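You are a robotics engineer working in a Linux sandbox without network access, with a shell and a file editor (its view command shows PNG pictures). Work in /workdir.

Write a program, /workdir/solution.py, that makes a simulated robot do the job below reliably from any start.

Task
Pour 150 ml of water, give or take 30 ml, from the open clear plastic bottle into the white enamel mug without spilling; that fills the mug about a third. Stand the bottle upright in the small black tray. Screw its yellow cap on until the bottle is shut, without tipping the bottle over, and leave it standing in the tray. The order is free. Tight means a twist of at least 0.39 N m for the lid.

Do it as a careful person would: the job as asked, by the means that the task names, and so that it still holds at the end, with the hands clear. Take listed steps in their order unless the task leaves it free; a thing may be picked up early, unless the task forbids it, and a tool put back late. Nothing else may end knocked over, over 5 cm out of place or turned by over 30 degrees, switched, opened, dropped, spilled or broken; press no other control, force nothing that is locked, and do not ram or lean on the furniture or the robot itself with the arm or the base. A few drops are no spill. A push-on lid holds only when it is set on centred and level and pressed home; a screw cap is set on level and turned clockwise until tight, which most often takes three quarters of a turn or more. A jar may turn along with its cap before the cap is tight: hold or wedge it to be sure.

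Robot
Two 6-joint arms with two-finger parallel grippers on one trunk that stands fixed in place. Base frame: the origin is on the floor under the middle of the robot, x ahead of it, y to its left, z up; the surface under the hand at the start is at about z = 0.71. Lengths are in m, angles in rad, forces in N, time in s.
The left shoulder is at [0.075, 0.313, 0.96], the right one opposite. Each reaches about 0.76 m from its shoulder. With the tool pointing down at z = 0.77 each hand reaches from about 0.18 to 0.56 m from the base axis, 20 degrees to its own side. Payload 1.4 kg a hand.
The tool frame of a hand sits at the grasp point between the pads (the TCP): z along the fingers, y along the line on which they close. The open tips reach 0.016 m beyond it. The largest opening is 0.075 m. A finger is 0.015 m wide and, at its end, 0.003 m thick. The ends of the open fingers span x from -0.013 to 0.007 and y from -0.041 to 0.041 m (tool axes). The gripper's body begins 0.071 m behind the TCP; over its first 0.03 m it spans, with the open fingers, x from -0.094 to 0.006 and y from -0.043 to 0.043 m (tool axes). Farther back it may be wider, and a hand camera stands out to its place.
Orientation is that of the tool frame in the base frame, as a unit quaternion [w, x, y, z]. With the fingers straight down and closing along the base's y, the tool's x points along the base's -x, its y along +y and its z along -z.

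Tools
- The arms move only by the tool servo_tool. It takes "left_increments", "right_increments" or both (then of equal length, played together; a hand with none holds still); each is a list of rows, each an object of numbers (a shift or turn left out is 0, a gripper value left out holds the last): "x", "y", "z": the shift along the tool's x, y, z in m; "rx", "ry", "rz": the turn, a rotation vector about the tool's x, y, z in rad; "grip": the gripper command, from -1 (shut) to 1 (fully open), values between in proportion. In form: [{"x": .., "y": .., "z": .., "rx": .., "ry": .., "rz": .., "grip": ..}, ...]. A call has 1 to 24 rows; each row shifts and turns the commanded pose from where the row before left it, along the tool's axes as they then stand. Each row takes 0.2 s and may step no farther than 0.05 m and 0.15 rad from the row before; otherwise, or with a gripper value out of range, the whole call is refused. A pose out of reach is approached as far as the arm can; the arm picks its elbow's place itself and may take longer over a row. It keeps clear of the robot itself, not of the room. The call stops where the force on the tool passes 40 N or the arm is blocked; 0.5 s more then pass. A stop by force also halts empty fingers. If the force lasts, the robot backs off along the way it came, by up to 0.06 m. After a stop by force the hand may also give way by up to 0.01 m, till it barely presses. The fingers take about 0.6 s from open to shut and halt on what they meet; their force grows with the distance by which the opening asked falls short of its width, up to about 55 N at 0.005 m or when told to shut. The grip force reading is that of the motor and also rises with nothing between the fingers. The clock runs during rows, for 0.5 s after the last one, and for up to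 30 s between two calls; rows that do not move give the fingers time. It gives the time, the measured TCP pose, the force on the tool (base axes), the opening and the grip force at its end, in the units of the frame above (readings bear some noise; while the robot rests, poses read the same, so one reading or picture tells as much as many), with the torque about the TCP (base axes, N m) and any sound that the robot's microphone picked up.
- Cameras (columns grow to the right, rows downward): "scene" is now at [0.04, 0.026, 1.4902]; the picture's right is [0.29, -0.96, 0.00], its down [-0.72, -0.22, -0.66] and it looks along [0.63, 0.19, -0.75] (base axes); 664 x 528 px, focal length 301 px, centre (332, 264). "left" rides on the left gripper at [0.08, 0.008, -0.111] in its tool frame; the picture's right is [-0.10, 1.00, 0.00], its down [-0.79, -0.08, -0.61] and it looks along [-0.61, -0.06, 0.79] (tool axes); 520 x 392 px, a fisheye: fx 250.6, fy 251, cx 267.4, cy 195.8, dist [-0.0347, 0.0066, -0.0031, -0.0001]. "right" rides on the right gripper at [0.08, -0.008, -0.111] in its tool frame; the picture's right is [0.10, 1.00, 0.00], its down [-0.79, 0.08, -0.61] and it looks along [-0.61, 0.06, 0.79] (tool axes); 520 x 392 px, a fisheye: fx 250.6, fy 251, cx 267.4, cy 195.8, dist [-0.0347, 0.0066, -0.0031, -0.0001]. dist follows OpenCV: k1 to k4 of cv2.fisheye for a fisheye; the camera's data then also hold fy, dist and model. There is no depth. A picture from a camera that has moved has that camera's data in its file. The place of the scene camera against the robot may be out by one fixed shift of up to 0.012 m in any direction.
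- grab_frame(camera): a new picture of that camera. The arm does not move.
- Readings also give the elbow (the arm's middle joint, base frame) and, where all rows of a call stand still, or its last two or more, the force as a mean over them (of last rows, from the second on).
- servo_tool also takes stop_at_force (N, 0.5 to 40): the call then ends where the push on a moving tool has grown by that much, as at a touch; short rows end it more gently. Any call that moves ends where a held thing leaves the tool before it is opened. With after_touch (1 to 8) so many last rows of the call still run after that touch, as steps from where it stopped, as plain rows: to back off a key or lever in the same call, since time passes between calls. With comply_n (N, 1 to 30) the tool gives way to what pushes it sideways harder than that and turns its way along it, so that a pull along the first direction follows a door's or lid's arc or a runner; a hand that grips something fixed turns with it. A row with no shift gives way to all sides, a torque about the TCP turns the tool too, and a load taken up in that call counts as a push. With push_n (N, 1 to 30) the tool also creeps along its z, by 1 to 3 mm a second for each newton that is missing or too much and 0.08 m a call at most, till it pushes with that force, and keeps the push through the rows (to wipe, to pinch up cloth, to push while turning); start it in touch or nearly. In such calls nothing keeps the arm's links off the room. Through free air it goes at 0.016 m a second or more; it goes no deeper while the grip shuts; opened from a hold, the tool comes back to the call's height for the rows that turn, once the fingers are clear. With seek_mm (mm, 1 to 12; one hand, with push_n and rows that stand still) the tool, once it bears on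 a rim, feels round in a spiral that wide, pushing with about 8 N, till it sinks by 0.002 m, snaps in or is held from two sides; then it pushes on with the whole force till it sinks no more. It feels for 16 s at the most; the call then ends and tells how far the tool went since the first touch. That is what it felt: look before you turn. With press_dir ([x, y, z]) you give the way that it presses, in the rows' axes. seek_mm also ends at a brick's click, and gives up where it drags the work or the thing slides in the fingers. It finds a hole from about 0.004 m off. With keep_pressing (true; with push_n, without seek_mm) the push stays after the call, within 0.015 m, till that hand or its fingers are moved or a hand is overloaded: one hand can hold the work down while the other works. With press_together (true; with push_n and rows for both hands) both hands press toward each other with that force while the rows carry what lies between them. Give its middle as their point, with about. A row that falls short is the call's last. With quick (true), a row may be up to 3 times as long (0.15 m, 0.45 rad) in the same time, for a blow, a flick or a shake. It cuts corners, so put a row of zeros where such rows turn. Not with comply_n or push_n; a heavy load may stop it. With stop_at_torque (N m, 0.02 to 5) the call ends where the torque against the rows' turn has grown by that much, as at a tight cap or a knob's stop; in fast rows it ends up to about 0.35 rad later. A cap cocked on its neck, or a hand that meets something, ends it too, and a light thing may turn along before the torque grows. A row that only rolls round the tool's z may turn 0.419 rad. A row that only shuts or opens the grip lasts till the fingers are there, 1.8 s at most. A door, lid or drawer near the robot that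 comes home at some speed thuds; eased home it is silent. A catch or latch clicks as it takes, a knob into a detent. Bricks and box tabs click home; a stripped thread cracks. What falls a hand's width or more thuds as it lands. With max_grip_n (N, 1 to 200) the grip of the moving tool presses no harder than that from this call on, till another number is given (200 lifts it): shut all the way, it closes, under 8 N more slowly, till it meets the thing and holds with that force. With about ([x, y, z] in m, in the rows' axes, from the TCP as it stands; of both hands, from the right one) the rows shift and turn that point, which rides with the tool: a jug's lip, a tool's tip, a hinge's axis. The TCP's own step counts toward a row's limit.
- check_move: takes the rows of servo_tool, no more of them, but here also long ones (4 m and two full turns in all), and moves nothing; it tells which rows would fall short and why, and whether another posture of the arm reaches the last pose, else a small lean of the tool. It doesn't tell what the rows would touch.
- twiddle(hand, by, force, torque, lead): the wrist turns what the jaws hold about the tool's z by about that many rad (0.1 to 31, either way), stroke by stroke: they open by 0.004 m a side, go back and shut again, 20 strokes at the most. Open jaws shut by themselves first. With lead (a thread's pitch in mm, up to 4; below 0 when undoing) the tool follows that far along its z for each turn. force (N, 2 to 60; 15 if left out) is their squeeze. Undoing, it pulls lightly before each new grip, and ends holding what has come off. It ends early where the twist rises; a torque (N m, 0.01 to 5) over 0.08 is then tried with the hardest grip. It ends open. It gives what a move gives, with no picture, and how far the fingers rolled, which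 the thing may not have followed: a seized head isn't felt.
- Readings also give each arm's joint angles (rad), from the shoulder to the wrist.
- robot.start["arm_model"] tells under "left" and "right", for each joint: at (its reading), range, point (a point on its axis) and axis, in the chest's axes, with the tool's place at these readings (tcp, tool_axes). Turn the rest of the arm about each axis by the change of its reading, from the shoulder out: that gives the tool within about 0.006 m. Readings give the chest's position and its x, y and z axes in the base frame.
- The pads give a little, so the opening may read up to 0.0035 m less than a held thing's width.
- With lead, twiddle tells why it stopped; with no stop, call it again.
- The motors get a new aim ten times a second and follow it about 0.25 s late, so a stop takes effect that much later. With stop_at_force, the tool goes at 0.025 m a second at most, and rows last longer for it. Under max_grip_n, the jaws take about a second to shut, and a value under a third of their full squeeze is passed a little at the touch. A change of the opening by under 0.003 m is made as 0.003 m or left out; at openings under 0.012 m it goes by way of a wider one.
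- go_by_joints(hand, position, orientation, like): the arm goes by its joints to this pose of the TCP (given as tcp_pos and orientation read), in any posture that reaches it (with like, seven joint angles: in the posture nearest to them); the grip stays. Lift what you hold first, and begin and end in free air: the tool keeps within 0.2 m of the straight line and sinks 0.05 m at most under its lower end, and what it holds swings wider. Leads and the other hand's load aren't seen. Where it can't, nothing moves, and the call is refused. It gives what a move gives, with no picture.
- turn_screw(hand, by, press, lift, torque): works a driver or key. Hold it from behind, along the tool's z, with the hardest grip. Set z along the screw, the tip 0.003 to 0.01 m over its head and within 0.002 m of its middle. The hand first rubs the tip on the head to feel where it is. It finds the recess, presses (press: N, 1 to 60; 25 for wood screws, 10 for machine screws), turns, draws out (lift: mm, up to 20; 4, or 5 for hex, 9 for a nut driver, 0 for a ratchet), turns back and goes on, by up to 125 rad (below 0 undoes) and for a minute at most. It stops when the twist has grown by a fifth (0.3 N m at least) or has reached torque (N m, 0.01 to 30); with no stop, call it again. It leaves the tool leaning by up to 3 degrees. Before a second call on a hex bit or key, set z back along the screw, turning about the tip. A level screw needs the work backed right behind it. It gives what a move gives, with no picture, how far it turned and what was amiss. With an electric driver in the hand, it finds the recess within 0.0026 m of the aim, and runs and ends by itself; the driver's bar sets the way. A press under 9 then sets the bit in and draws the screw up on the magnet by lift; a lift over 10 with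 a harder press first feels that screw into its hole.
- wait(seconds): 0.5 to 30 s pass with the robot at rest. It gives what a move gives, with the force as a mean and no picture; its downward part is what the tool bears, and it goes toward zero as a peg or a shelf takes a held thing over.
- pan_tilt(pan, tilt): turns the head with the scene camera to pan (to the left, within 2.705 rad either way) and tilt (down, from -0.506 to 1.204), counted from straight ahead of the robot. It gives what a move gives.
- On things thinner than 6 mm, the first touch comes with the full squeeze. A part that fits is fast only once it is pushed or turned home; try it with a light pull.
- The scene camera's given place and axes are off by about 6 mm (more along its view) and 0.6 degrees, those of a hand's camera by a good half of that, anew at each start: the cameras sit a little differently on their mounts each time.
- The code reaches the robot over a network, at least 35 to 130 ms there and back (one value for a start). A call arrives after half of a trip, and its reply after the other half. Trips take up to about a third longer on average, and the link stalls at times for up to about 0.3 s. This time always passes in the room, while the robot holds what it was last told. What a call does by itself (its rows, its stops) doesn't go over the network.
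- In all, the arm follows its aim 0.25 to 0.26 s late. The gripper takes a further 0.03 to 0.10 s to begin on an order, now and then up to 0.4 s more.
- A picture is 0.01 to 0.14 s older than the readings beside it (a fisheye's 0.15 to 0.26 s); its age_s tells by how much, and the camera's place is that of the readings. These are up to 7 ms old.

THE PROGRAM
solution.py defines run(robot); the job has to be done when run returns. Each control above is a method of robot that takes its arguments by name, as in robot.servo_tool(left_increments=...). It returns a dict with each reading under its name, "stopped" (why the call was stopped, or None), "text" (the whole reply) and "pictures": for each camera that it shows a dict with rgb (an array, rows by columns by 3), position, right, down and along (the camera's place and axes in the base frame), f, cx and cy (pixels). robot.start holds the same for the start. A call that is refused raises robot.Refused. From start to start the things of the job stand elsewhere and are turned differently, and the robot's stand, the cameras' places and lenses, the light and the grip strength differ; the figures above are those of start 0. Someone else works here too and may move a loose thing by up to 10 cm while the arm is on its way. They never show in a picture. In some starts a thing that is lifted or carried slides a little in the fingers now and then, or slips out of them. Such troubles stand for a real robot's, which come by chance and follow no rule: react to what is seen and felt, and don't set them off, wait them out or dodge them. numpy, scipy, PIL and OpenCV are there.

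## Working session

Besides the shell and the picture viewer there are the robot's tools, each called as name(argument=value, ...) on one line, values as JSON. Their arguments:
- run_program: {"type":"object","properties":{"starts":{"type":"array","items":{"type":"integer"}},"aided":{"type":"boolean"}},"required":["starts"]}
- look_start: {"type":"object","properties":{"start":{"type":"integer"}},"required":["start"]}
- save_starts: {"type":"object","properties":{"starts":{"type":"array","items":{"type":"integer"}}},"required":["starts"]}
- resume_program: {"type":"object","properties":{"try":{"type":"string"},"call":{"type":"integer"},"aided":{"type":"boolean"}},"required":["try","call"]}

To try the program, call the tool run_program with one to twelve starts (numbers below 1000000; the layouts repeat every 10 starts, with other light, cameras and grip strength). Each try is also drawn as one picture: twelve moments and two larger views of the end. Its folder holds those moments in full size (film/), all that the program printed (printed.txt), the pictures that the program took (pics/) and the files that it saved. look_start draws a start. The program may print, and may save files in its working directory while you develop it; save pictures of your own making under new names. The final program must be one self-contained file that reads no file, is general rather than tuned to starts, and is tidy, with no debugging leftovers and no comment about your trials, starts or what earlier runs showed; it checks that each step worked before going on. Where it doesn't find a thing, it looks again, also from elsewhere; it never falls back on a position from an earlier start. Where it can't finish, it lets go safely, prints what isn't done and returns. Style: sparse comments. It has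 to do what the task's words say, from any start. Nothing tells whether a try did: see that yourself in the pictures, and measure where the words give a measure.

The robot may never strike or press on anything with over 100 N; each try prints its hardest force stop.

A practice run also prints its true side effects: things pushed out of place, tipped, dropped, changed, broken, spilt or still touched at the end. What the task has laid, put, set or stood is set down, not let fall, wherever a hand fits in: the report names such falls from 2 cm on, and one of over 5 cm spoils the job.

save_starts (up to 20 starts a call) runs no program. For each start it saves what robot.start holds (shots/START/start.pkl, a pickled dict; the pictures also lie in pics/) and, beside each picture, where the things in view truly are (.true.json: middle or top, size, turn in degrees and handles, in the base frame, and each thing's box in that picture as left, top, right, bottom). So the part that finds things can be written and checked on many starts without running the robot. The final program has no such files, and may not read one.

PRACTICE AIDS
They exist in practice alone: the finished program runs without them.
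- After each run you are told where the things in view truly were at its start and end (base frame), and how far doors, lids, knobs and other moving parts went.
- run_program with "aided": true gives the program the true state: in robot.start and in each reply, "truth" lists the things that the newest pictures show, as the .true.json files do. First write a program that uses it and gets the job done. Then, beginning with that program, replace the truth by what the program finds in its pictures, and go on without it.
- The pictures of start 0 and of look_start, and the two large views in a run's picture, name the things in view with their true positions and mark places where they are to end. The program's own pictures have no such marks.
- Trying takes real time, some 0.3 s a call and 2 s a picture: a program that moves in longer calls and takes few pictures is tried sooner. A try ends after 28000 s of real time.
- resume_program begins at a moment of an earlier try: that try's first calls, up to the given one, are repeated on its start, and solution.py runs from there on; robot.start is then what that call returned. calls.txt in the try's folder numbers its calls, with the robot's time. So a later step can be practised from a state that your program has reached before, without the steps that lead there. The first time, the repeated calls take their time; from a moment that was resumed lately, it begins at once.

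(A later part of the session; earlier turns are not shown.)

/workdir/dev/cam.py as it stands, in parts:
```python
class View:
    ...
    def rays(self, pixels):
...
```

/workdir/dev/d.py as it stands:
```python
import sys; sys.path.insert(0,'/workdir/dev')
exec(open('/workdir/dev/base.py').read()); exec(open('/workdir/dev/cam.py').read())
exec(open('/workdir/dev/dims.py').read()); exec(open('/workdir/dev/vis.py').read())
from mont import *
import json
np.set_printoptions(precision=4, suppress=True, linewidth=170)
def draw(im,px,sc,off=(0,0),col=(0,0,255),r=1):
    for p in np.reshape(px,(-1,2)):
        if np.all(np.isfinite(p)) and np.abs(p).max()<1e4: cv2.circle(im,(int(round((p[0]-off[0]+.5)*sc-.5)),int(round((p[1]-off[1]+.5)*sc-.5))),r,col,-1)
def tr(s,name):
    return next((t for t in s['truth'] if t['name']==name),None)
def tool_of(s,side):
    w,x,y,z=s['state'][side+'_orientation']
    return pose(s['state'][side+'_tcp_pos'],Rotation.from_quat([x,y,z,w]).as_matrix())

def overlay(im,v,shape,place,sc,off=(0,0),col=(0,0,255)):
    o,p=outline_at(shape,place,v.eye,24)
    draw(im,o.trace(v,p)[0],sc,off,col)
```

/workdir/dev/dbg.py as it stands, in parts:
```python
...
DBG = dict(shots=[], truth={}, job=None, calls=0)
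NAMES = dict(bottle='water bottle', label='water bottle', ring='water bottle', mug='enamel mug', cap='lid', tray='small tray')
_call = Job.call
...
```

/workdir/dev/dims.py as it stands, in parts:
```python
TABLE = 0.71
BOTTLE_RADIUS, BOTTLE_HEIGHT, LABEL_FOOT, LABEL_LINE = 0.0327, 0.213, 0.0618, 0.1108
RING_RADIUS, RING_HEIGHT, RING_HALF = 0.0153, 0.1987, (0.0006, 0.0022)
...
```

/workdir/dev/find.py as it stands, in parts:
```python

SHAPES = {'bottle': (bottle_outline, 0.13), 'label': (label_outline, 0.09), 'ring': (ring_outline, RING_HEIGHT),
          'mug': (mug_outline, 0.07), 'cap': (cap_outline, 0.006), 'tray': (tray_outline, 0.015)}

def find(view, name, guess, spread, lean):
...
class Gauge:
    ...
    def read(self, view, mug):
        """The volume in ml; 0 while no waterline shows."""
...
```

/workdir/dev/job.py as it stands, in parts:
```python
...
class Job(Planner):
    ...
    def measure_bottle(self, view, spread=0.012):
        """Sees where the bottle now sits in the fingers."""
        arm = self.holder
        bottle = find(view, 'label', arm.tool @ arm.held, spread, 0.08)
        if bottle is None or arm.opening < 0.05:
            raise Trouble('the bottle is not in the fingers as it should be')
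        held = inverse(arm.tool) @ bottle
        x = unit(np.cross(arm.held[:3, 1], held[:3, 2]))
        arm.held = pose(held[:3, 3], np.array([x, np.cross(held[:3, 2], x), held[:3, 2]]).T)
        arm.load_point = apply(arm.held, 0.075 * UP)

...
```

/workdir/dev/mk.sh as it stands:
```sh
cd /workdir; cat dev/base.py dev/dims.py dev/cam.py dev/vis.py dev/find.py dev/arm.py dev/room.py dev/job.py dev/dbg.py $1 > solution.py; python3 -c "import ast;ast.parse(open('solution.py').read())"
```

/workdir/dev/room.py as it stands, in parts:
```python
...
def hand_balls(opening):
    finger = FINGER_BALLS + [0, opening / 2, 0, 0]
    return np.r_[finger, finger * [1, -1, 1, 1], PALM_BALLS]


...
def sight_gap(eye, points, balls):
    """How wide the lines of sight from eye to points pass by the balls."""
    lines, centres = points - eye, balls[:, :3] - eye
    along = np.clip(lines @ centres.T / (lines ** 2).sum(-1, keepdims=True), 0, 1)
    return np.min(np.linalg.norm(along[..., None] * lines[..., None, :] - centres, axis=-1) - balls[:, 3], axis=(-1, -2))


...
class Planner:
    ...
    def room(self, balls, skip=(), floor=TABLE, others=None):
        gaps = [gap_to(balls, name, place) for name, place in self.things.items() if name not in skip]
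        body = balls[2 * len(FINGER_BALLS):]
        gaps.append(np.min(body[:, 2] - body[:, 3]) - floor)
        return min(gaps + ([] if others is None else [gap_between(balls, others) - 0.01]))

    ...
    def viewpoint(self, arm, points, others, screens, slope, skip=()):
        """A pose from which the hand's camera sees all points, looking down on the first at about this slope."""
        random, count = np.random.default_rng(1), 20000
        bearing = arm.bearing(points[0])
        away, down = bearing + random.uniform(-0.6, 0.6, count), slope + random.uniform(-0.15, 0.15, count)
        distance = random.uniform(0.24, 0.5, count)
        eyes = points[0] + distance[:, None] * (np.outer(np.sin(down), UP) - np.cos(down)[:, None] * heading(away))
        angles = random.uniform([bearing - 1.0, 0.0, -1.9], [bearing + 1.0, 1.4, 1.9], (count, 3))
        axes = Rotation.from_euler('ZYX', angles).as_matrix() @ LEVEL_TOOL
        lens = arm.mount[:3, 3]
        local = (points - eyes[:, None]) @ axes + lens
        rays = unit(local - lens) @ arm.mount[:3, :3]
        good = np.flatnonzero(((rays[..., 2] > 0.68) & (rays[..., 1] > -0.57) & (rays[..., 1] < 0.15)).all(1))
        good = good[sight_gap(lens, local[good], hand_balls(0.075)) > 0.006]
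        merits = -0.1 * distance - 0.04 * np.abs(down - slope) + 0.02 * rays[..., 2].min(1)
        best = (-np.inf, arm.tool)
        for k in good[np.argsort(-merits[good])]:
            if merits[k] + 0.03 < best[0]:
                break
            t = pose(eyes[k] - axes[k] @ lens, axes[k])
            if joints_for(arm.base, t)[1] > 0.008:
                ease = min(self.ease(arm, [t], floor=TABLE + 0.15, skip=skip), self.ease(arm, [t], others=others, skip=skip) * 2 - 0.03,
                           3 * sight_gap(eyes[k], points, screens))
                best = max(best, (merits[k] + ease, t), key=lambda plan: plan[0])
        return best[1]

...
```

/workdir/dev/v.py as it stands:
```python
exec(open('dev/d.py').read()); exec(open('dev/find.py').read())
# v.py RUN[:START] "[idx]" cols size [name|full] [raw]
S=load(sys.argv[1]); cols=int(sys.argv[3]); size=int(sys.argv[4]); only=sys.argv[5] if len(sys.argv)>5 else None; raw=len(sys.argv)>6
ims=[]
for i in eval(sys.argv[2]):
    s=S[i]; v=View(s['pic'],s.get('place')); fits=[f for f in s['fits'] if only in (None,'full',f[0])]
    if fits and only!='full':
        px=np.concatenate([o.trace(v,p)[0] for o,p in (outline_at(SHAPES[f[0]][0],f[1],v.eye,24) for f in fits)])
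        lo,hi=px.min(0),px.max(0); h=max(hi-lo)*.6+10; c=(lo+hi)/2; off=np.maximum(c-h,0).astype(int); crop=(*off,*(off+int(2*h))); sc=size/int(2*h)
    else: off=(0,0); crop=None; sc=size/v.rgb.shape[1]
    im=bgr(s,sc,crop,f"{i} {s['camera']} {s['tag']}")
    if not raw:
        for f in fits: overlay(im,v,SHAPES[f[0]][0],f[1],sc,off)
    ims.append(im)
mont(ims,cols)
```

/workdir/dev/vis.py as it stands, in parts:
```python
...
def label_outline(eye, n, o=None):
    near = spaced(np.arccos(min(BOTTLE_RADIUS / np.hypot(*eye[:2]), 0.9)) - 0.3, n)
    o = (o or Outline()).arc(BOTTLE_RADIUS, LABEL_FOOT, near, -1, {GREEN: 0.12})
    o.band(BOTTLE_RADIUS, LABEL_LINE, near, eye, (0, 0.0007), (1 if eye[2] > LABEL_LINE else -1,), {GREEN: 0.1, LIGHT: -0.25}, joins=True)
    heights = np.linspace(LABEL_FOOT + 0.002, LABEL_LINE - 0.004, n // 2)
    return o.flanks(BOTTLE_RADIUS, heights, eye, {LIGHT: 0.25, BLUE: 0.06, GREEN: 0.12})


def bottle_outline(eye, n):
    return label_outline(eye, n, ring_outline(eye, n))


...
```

View /workdir/dev/m0.png

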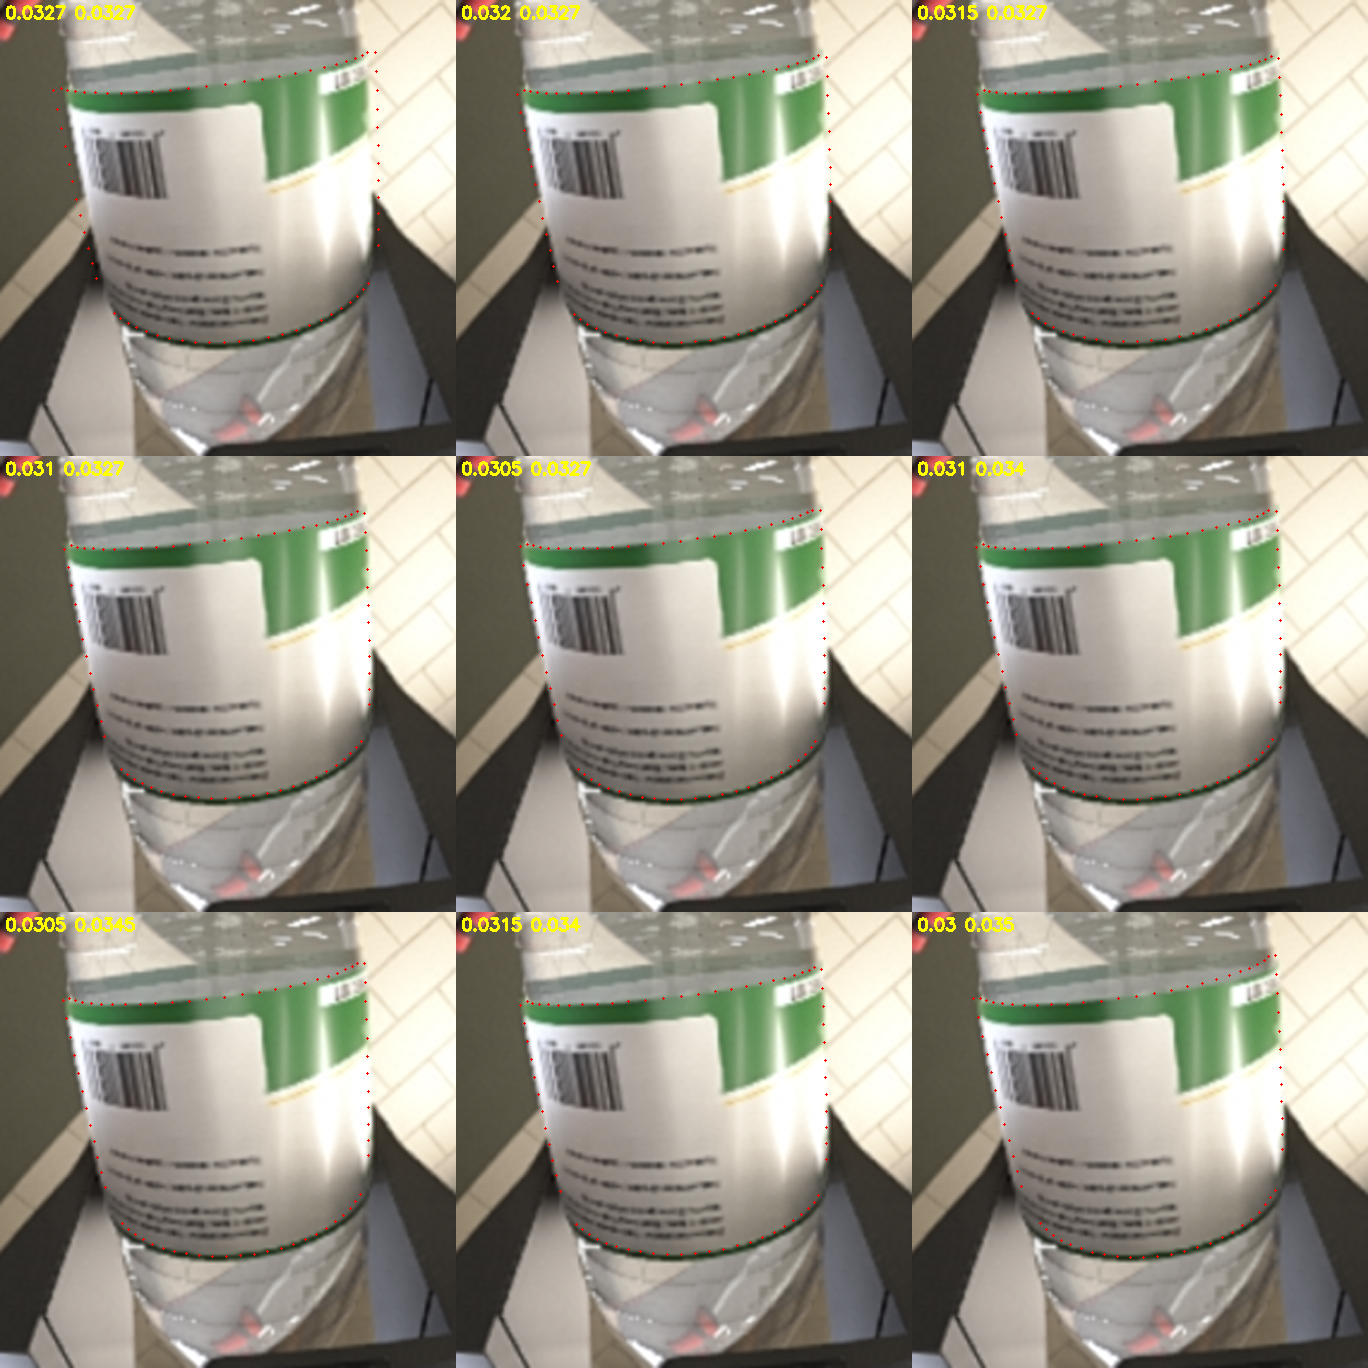

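```bash
cd /workdir; python3 - <<'E'
s=open('dev/vis.py').read()
s=s.replace('''def bottle_outline(eye, n):''','''def squeezed_outline(eye, n):
    o = label_outline(eye, n)
    for row in o.rows:
        row[1] *= SQUEEZED
    return o


def bottle_outline(eye, n):''')
open('dev/vis.py','w').write(s)
s=open('dev/dims.py').read()
s=s.replace("BOTTLE_RADIUS, BOTTLE_HEIGHT, LABEL_FOOT, LABEL_LINE = 0.0327, 0.213, 0.0618, 0.1108","BOTTLE_RADIUS, BOTTLE_HEIGHT, LABEL_FOOT, LABEL_LINE, SQUEEZED = 0.0327, 0.213, 0.0618, 0.1108, 0.961")
open('dev/dims.py','w').write(s)
s=open('dev/find.py').read()
s=s.replace("'ring': (ring_outline, RING_HEIGHT),\n          'mug'","'held bottle': (squeezed_outline, 0.09),\n          'ring': (ring_outline, RING_HEIGHT), 'mug'")
open('dev/find.py','w').write(s)
s=open('dev/job.py').read()
s=s.replace("find(view, 'label', arm.tool @ arm.held, spread, 0.08)","find(view, 'held bottle', arm.tool @ arm.held, spread, 0.08)")
open('dev/job.py','w').write(s)
s=open('dev/room.py').read()
s=s.replace('''        good = good[sight_gap(lens, local[good], hand_balls(0.075)) > 0.006]
        merits = -0.1 * distance - 0.04 * np.abs(down - slope) + 0.02 * rays[..., 2].min(1)
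''','''        merits = -0.1 * distance - 0.04 * np.abs(down - slope) + 0.02 * rays[..., 2].min(1)
        clear = sight_gap(lens, local[good], hand_balls(0.075))
        merits[good] += np.minimum(clear, 0.02)
        good = good[clear > 0.006]
''')
open('dev/room.py','w').write(s)
s=open('dev/dbg.py').read()
s=s.replace("NAMES = dict(","NAMES = dict({'held bottle': 'water bottle'}, ")
open('dev/dbg.py','w').write(s)
E
sh dev/mk.sh
```

```text
(no output)
```

run_program(starts=[0], aided=true)

```text
start 0: the program crashed; ended at 126 s after 120 calls; force stops 0; side effects: water bottle is still touched; picture: runs/020_start0/film.png
truly, at the start (base frame, m): water bottle middle [0.539, 0.193, 0.816], turned -158.0 degrees; enamel mug middle [0.624, -0.088, 0.75], turned -89.0 degrees; small tray middle [0.489, -0.07, 0.725], turned 99.0 degrees; scrap scale tare button middle [0.429, -0.32, 0.729], slid to -0.0 (shut 0.0, open 0.002); scrap scale middle [0.515, -0.265, 0.719], turned -90.0 degrees; finished copper bundle middle [0.5, -0.46, 0.737], turned -105.0 degrees; copper bin middle [0.52, -0.455, 0.752], turned -90.0 degrees; finished copper bundle middle [0.585, -0.45, 0.737], turned -80.0 degrees; copper wire ball middle [0.421, 0.487, 0.728], turned -62.0 degrees; plain winding frame middle [0.5, 0.581, 0.791], turned -53.0 degrees; plastic bin middle [0.52, -0.625, 0.752], turned -90.0 degrees; nearly stripped stator middle [0.533, 0.606, 0.791], turned -53.0 degrees; pliers handle middle [0.769, -0.212, 0.721], turned to 0.0 degrees (shut 0.0, open 32.0); copper wire middle [0.557, 0.544, 0.771]; terminal winding frame middle [0.566, 0.631, 0.792], turned -53.0 degrees; lid middle [0.62, 0.03, 0.716], turned -90.0 degrees
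truly, at the end (base frame, m): water bottle middle [0.503, -0.059, 0.863], turned 134.0 degrees; enamel mug middle [0.624, -0.088, 0.75], turned -89.0 degrees; small tray middle [0.489, -0.07, 0.725], turned 99.0 degrees; lid middle [0.62, 0.03, 0.716], turned -90.0 degrees; scrap scale middle [0.515, -0.265, 0.719], turned -90.0 degrees; scrap scale tare button middle [0.429, -0.32, 0.729], slid to -0.0 (shut 0.0, open 0.002); pliers handle middle [0.769, -0.212, 0.721], turned to 0.0 degrees (shut 0.0, open 32.0); combination pliers middle [0.815, -0.222, 0.72], turned -138.0 degrees; finished copper bundle middle [0.5, -0.46, 0.737], turned -105.0 degrees; copper bin middle [0.52, -0.455, 0.752], turned -90.0 degrees; finished copper bundle middle [0.585, -0.45, 0.737], turned -80.0 degrees
truly, parts that move: scrap scale tare button slides from 0 (shut) to 2 (open) mm: -0 at the start, -0 to -0 on the way, -0 at the end; pliers handle turns from 0 (shut) to 32 (open) degrees: 0 at the start, 0 to 0 on the way, 0 at the end
lead 19
[91s c103 p42]     level 37.5 contrast 0.045
[91s c103 p42]       volume 167 step 6.3
[94s c106 p43] mount right [ 7.13  8.55 -4.34] [0.26 0.25 0.48 0.24]
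[94s c106 p43]   mug [631.26 -66.67 797.75] moved [ 0.94  0.03 -0.68] sup [0.61 0.77 0.89] stray 0.1
[94s c106 p43] tilt 76.3 read 76.6 true 75 lip [ -1.64  12.38 163.91] true [ -8.57  12.3  164.49] W 2.63 lead 27
[94s c106 p43]     level 38.5 contrast 0.045
[94s c106 p43] final volume 172.25162453277295
[107s c111 p44]   scan tray [556.47 371.61] score 0.35 [0.19 0.17 0.09 0.24] err [ 67.47 441.61]
[107s c111 p44]   scan mug [623.7  -73.26] score 0.47 [0.63 0.52 0.9 ] err [-0.3  14.74]
[107s c111 p44]   scan cap [618.18  30.48] score 0.75 [0.85 0.97 0.74] err [-1.82  0.48]
[111s c113 p45]   scan tray [485.77 -67.97] score 0.36 [0.27 1.   0.99 1.  ] err [-3.23  2.03]
[111s c113 p45] cap plans [(np.float64(0.024), 0, False), (np.float64(0.016), 0, True), (np.float64(0.004), 1, False), (np.float64(0.002), 1, True)]
[122s c117 p46] mount right [1.96 2.15 2.5 ] [0.65 1.   0.31 1.  ]
[122s c117 p46]   tray [508.41 -62.2  726.26] moved [22.64  5.76  1.26] sup [0.58 0.97 0.46 0.84] stray 0.6
[122s c117 p46]   bottle [482.36 -69.03 953.37] moved [-1.5   0.11 11.98] sup [0.51 0.5  0.76] stray 0.3
[122s c117 p46] over tray left [486.1 -72.3 921. ] err [-1.92 -1.21  1.4 ] W 2.59 lead 26 w 0.0598 [ -6.1   23.17 110.04] [-2.63 -3.36 12.04]
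[126s c120 p47] mount right [1.96 2.17 2.56] [0.66 1.   0.36 1.  ]
[126s c120 p47]   tray [510.09 -61.76 725.3 ] moved [ 1.68  0.45 -0.96] sup [0.53 0.99 0.24 0.23] stray 0.1
[126s c120 p47]   bottle [506.94 -58.97 898.63] moved [1.74 2.88 0.57] sup [0.56 0.45 0.52] stray 0.2
Traceback (most recent call last):
  File "solution.py", line 1225, in run
    job.close_bottle()
    ~~~~~~~~~~~~~~~~^^
  File "solution.py", line 1133, in close_bottle
    self.fetch_cap()
    ~~~~~~~~~~~~~~^^
  File "solution.py", line 1090, in fetch_cap
    self.put_bottle_away()
    ~~~~~~~~~~~~~~~~~~~~^^
  File "solution.py", line 994, in put_bottle_away
    self.stand_bottle()
    ~~~~~~~~~~~~~~~~~^^
  File "solution.py", line 961, in stand_bottle
    raise Trouble('cannot see both the tray and the bottle over it')
<run_path>.Trouble: cannot see both the tray and the bottle over it
```

```bash
cd /workdir; grep -E "tilt|volume|held|level" runs/020_start0/printed.txt | awk '{printf "%s\n",$0}' | sed 's/  */ /g' | cut -c1-150 | paste - - - | sed 's/\[[0-9]*s c[0-9]* p[0-9]*\] level/ level/; s/\[[0-9]*s c[0-9]* p[0-9]*\] volume/ vol/' | head -60; python3 dev/v.py 020 "[6,7,25,35,43,44,45,46,47]" 3 520 full
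```

```text
[49s c30 p6] held bottle [612.78 38.45 905.86] moved [ 0.12 -0.29 0.14] sup [0.96 0.75] stray 0.0	[52s c33 p7] held bottle [613.61 46.59 890.52] moved [-0.25 0.2 -0.03] sup [0.85 0.68] stray 0.0	[53s c35 p8] tilt 54.0 read 53.7 true 53 lip [ -0.38 13.03 244.39] true [ -4.2 13.85 244.11] W 3.97 lead 26
[55s c37 p9] tilt 59.0 read 58.8 true 58 lip [ -1.04 11.28 230.26] true [ -6.18 12.34 230.84] W 3.49 lead 18	 level 40.0 contrast 0.004	 vol 0 step 12.0
[56s c39 p10] tilt 63.5 read 63.6 true 63 lip [ -1.94 12.86 210.75] true [ -6.46 13.89 210.21] W 3.92 lead 21	 level 1.5 contrast 0.009	 vol 0 step 12.0
[57s c41 p11] tilt 67.6 read 67.7 true 67 lip [ -1.75 11.74 199.36] true [ -7.01 12.45 199.11] W 4.03 lead 26	 level 40.0 contrast 0.008	 vol 0 step 12.0
[58s c43 p12] tilt 70.3 read 70.2 true 69 lip [ -0.51 12.4 193.63] true [ -6.32 13.54 194.5 ] W 3.32 lead 24	 level 2.5 contrast 0.008	 vol 0 step 12.0
[60s c45 p13] tilt 72.3 read 71.9 true 71 lip [ -2.04 10.02 186.77] true [ -7.61 11.53 186.85] W 2.96 lead 21	 level 18.0 contrast 0.007	 vol 0 step 12.0
[61s c47 p14] tilt 73.8 read 73.7 true 73 lip [ -0.74 14.91 178.12] true [ -7.52 14.03 178.18] W 3.59 lead 22	 level 4.0 contrast 0.008	 vol 0 step 12.0
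[62s c49 p15] tilt 75.0 read 75.3 true 74 lip [ -2.73 10.35 172.02] true [ -8.07 12.53 173.34] W 3.66 lead 25	 level 19.5 contrast 0.004	 vol 0 step 12.0
[63s c51 p16] tilt 76.0 read 76.1 true 75 lip [ -0.53 12.81 171.32] true [ -6.27 12.33 171.49] W 3.76 lead 23	 level 39.0 contrast 0.006	 vol 0 step 12.0
[64s c53 p17] tilt 76.9 read 77.0 true 76 lip [ -2.13 10.92 166.96] true [ -7.37 13.06 166.64] W 3.87 lead 24	 level 14.0 contrast 0.003	 vol 0 step 12.0
[65s c55 p18] tilt 77.8 read 77.6 true 76 lip [ -0.02 13. 166.16] true [ -6.36 13.06 167.64] W 3.40 lead 23	 level 9.0 contrast 0.011	 vol 0 step 12.0
[66s c57 p19] tilt 78.5 read 78.5 true 77 lip [ -2.13 11.38 162.45] true [ -7.18 13.86 162.78] W 3.50 lead 23	 level 18.5 contrast 0.006	 vol 0 step 12.0
[68s c59 p20] tilt 79.3 read 79.1 true 78 lip [ -0.35 11.65 161.5 ] true [ -6.72 11.61 160.92] W 3.59 lead 21	 level 16.5 contrast 0.004	 vol 0 step 12.0
[69s c61 p21] tilt 79.9 read 80.0 true 79 lip [ -2.77 11.55 156.03] true [ -7.52 13.47 156.05] W 3.34 lead 22	 level 1.5 contrast 0.035	 vol 0 step 12.0
[70s c63 p22] tilt 80.6 read 80.5 true 79 lip [ 0.27 13.9 154.47] true [ -6.47 13.6 156.05] W 3.44 lead 22	 level 2.0 contrast 0.046	 vol 0 step 12.0
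[71s c65 p23] tilt 81.2 read 81.4 true 80 lip [ -2.34 9.67 152.41] true [ -7.64 12.23 153.18] W 2.86 lead 17	 level 4.5 contrast 0.058	 vol 7 step 12.0
[72s c67 p24] tilt 81.8 read 81.6 true 80 lip [ -0.29 14. 151.02] true [ -6.67 13.45 152.18] W 3.44 lead 19	 level 5.0 contrast 0.057	 vol 10 step 12.0
[73s c69 p25] tilt 82.4 read 82.1 true 81 lip [ -1.1 10.3 151.32] true [ -6.81 12.22 151.31] W 3.20 lead 20	 level 5.5 contrast 0.070	 vol 12 step 12.0
[74s c71 p26] tilt 82.9 read 83.1 true 82 lip [ -0.06 12.79 150.76] true [ -6.4 13.33 150.44] W 2.96 lead 22	 level 6.0 contrast 0.057	 vol 15 step 12.0
[75s c73 p27] tilt 83.5 read 83.8 true 83 lip [ -2.26 11.67 147.55] true [ -7.88 13.13 146.57] W 2.68 lead 27	 level 12.5 contrast 0.047	 vol 46 step 12.0
[76s c75 p28] tilt 84.0 read 84.6 true 83 lip [ -3.15 12.87 143.29] true [ -7.75 15.26 143.57] W 3.91 lead 35	 level 17.5 contrast 0.043	 vol 70 step 12.0
[77s c77 p29] tilt 84.4 read 84.1 true 83 lip [ 0.11 11.19 153.72] true [ -6.87 12.13 152.57] W 3.04 lead 34	 level 16.5 contrast 0.060	 vol 66 step 10.4
[78s c79 p30] tilt 85.0 read 85.5 true 84 lip [ -2.72 12.12 146.26] true [ -7.93 14.25 146.7 ] W 3.39 lead 30	 level 18.0 contrast 0.050	 vol 73 step 12.0
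[79s c81 p31] tilt 85.5 read 85.1 true 84 lip [ -1.42 12.15 151.88] true [ -7.62 13.17 150.7 ] W 2.93 lead 36	 level 22.5 contrast 0.054	 vol 95 step 12.0
[80s c83 p32] tilt 85.8 read 85.8 true 85 lip [ -1.06 11.27 150.51] true [ -6.62 13.32 148.83] W 3.47 lead 28	 level 22.0 contrast 0.051	 vol 92 step 5.6
[81s c85 p33] tilt 86.3 read 85.9 true 85 lip [ -0.81 12.21 152.22] true [ -7.63 13.2 149.83] W 2.88 lead 23	 level 23.5 contrast 0.054	 vol 99 step 12.0
[82s c87 p34] tilt 86.7 read 87.0 true 86 lip [ -2.52 11.53 148.02] true [ -8.39 14.3 147.96] W 2.80 lead 23	 level 26.5 contrast 0.060	 vol 114 step 8.5
[84s c89 p35] tilt 86.8 read 86.7 true 85 lip [ -0.82 13.53 148.16] true [ -7.96 13.28 148.83] W 3.46 lead 32	 level 25.5 contrast 0.060	 vol 109 step 2.0
[85s c91 p36] tilt 87.2 read 87.0 true 86 lip [ -1.19 10.52 152.68] true [ -7.53 13.29 150.96] W 3.55 lead 32	 level 27.5 contrast 0.054	 vol 119 step 10.2
[86s c93 p37] tilt 87.4 read 87.4 true 86 lip [ -0.5 12.51 153.2 ] true [ -7.21 13.32 153.96] W 2.47 lead 15	 level 29.5 contrast 0.048	 vol 129 step 3.4
[87s c95 p38] tilt 87.5 read 87.4 true 86 lip [ -1.67 10.6 151.54] true [ -7.32 13.31 151.96] W 2.12 lead 11	 level 29.0 contrast 0.045	 vol 126 step 2.0
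[88s c97 p39] tilt 87.8 read 87.8 true 86 lip [ -0.63 11.8 150.05] true [ -6.95 12.24 150.96] W 2.17 lead 14	 level 30.5 contrast 0.049	 vol 133 step 6.8
[89s c99 p40] tilt 87.9 read 87.9 true 87 lip [ -2.66 12.39 148.07] true [ -7.9 14.47 147.09] W 2.65 lead 17	 level 32.0 contrast 0.042	 vol 141 step 2.0
[90s c101 p41] tilt 88.0 read 88.0 true 87 lip [ -1.34 11.85 150.13] true [ -7.66 12.38 150.09] W 2.57 lead 20	 level 29.5 contrast 0.049	 vol 129 step 2.0
[91s c103 p42] tilt 88.3 read 87.8 true 87 lip [ -1.24 12.2 151.41] true [ -6.79 13.48 151.09] W 2.53 lead 19	 level 37.5 contrast 0.045	 vol 167 step 6.3
[94s c106 p43] tilt 76.3 read 76.6 true 75 lip [ -1.64 12.38 163.91] true [ -8.57 12.3 164.49] W 2.63 lead 27	 level 38.5 contrast 0.045	[94s c106 p43] final volume 172.25162453277295
```

View /workdir/dev/m0.png

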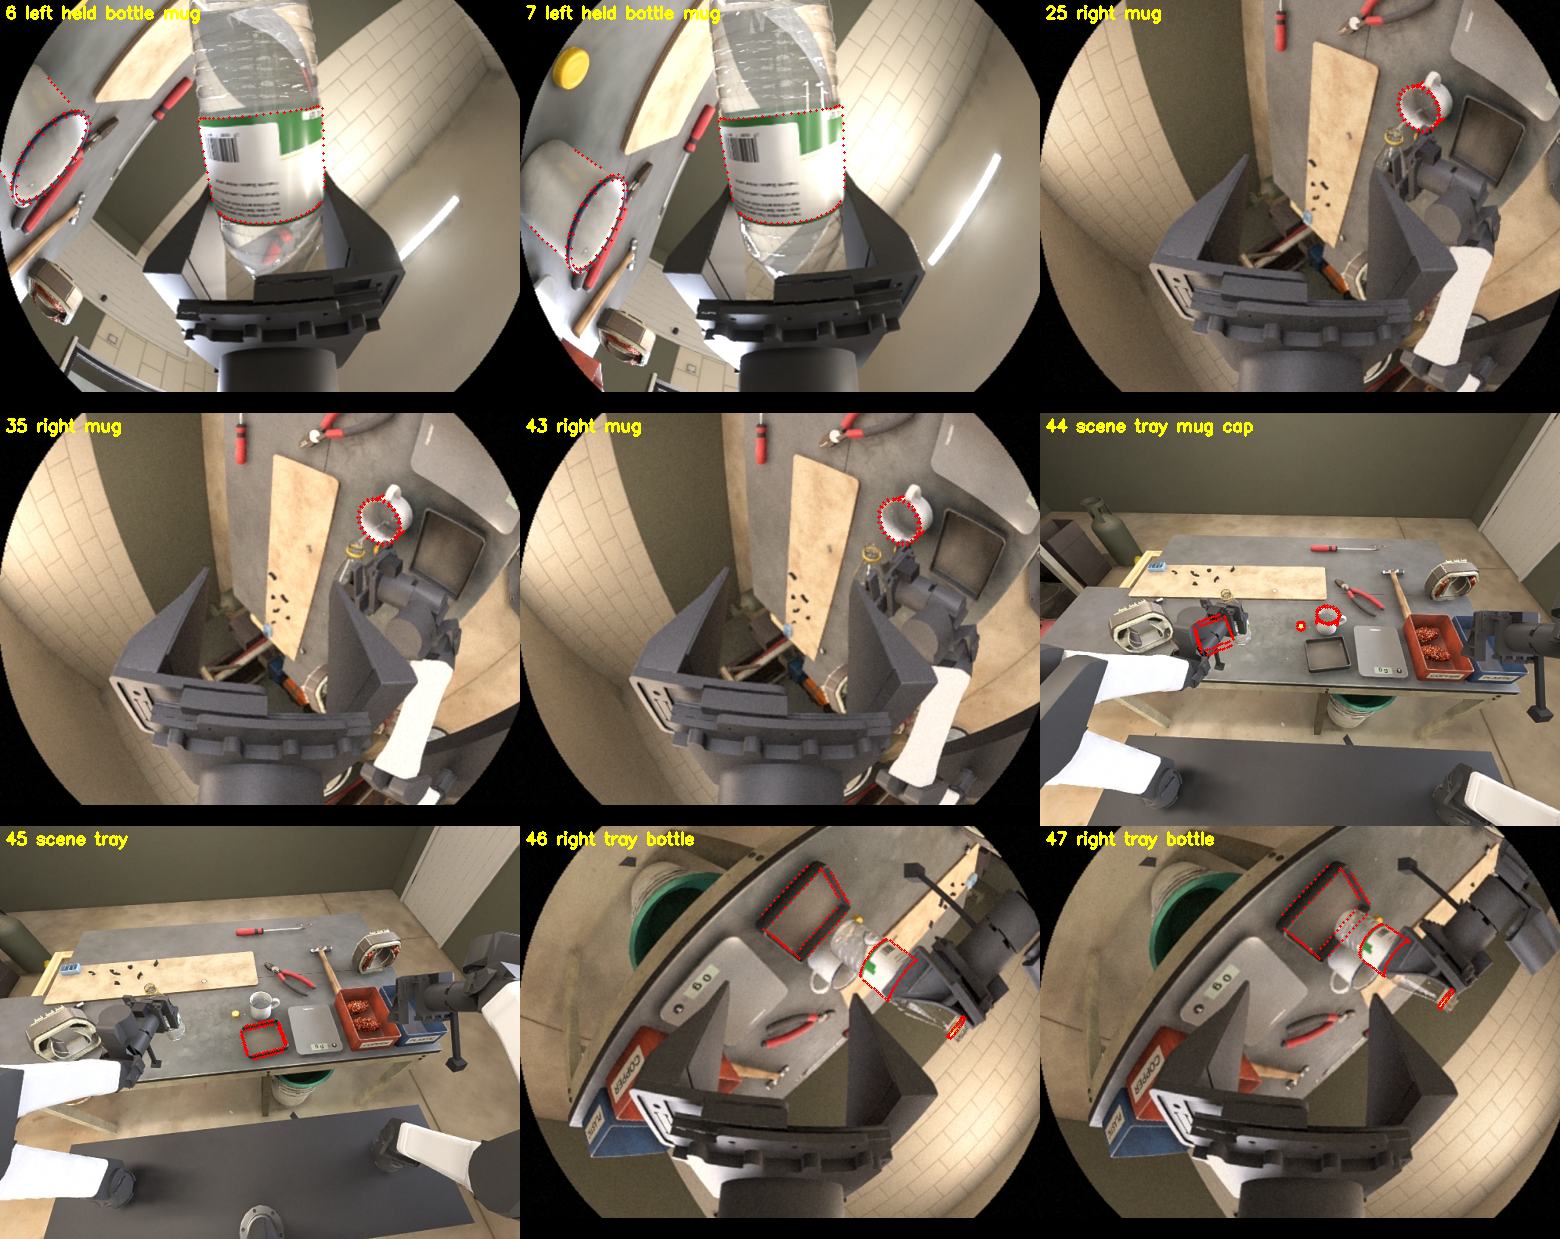

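```bash
cd /workdir; python3 dev/v.py 020 "[8,22,26,27,29,31,35,39,40,41,42,43]" 4 390 mug raw
```

```text
(no output)
```

View /workdir/dev/m0.png

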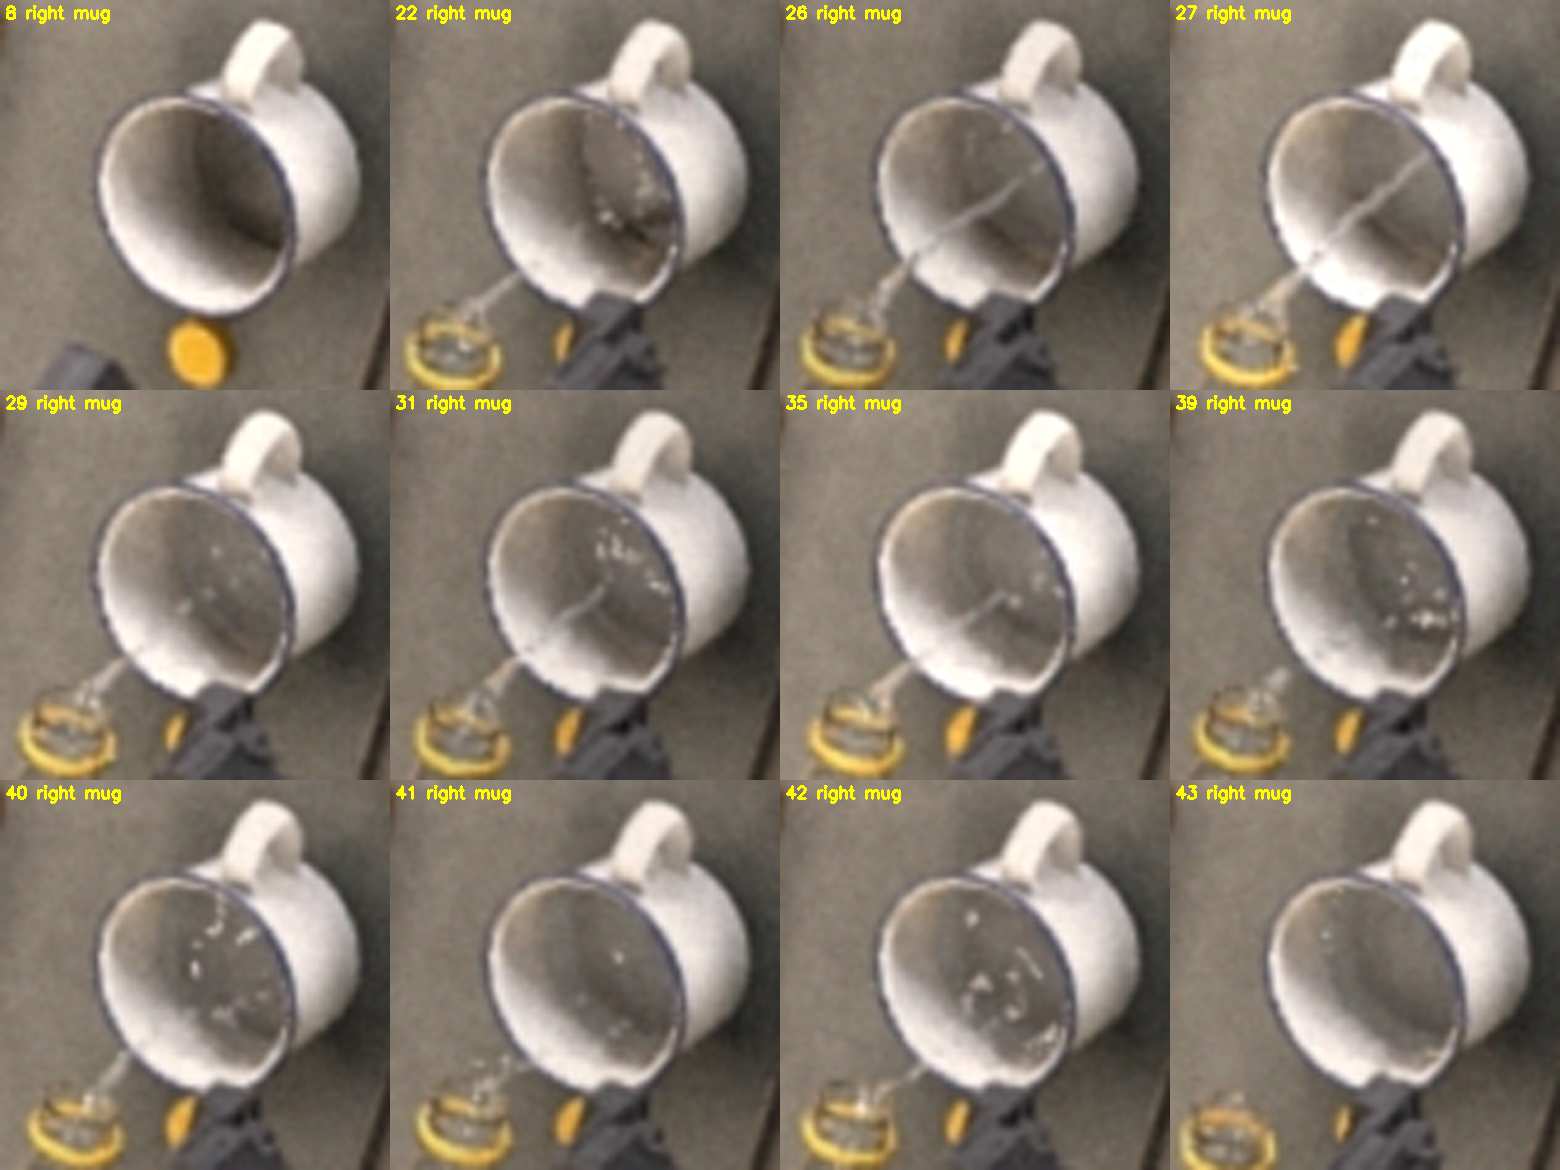

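```bash
cd /workdir; cat dev/t6.py; cat dev/t7.py
```

```text
exec(open('dev/d.py').read()); exec(open('dev/arm.py').read()); exec(open('dev/room.py').read())
class A(Arm):
    def __init__(s,side):
        s.side=side; s.inward=-1 if side=='left' else 1; s.base=np.array([.06,-.3*s.inward,.96]); s.load_point=np.zeros(3)
        d=pickle.load(open('shots/0/start.pkl','rb')); s.mount=inverse(tool_of({'state':d},side))@View(d['pictures'][side]).place
    tool=np.eye(4)
L,R=A('left'),A('right')
CAPS=[(.62,.03),(.67,.08),(.62,-.02),(.67,.08),(.67,-.07),(.67,-.02),(.62,-.02),(.67,.08),(.67,.03),(.67,.08)]
def layout(i):
    T={}
    for k in (i,i+10): T.update({t['name']:t for t in json.load(open(f'shots/{k}/pics/000_scene.true.json'))['things']})
    at=lambda n:np.array(T[n]['centre'][:2]+[TABLE])
    return dict(bottle=pose(at('water bottle')),mug=pose(at('enamel mug')-.0153*heading(T['enamel mug']['yaw']*DEG)),tray=pose(at('small tray'),turn(T['small tray']['yaw']*DEG*UP)),cap=pose([*CAPS[i],TABLE]))
if __name__=='__main__':
  for i in range(10):
    P=Planner(); P.things=layout(i); t0=time.time()
    f=lambda p,a,n:f"{p[0]*1000:3.0f}/{(p[1]-a.bearing(P.things[n][:3,3]))/DEG:3.0f}"+(f"/{p[2]/DEG:.0f}" if len(p)>2 else '')
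    line=f'L{i}'
    for a in (L,R): line+=f' {a.side[0]}: grip '+f(P.bottle_grip(a,P.things['bottle'],4.8),a,'bottle')+' pour '+f(P.pour(a,4.8),a,'mug')
    P.things['bottle']=pose(P.things['tray'][:3,3]+TRAY_FLOOR*UP)
    for a in (L,R): line+=f' |{a.side[0]}: tray '+f(P.bottle_grip(a,P.things['bottle'],4.8),a,'bottle')+' cap '+f(P.cap_grip(a),a,'cap')+' '+f(P.cap_grip(a,('bottle',)),a,'cap')
    for h,c in ((R,L),(L,R)):
        c.held=inverse(grip_on_cap(50*DEG)); p=P.screwing(h,c,60*DEG); b=P.things['bottle'][:3,3]
        line+=f' scr {p[0]*1000:.0f}/{(p[1]-h.bearing(b))/DEG:.0f}/{(p[2]-c.bearing(b))/DEG:.0f}'
    print(line,f'{time.time()-t0:.1f}s')
src=open('dev/t6.py').read().split("if __name__")[0]; exec(src)
for i,a in ((6,L),(3,L),(5,R),(0,L)):
    P=Planner(); P.things=layout(i); P.things['bottle']=pose(P.things['tray'][:3,3]+TRAY_FLOOR*UP)
    print('L',i,{k:v[:2,3] for k,v in P.things.items()})
    cap=P.things['cap'][:3,3]
    for pitch in (42,50,58):
        line=f' p{pitch}'
        for off in (-50,-35,-20,0,20):
            G=pose(cap,turn((a.bearing(cap)+off*DEG)*UP))@grip_on_cap(pitch*DEG)
            B=np.concatenate([arm_balls(a.base,G@pose([0,0,-b]),.053) for b in (0,.04,.08,.12)])
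            SOLIDS['m0']=SOLIDS['mug'][:1]
            line+=f' | {off}: m{joints_for(a.base,G)[1]*1000:.0f} '+' '.join(f'{n[0]}{gap_to(B,n,P.things[n])*1000:.0f}' for n in ('bottle','tray','mug'))+f'/{gap_to(B,"m0",P.things["mug"])*1000:.0f}'
        print(line)
```

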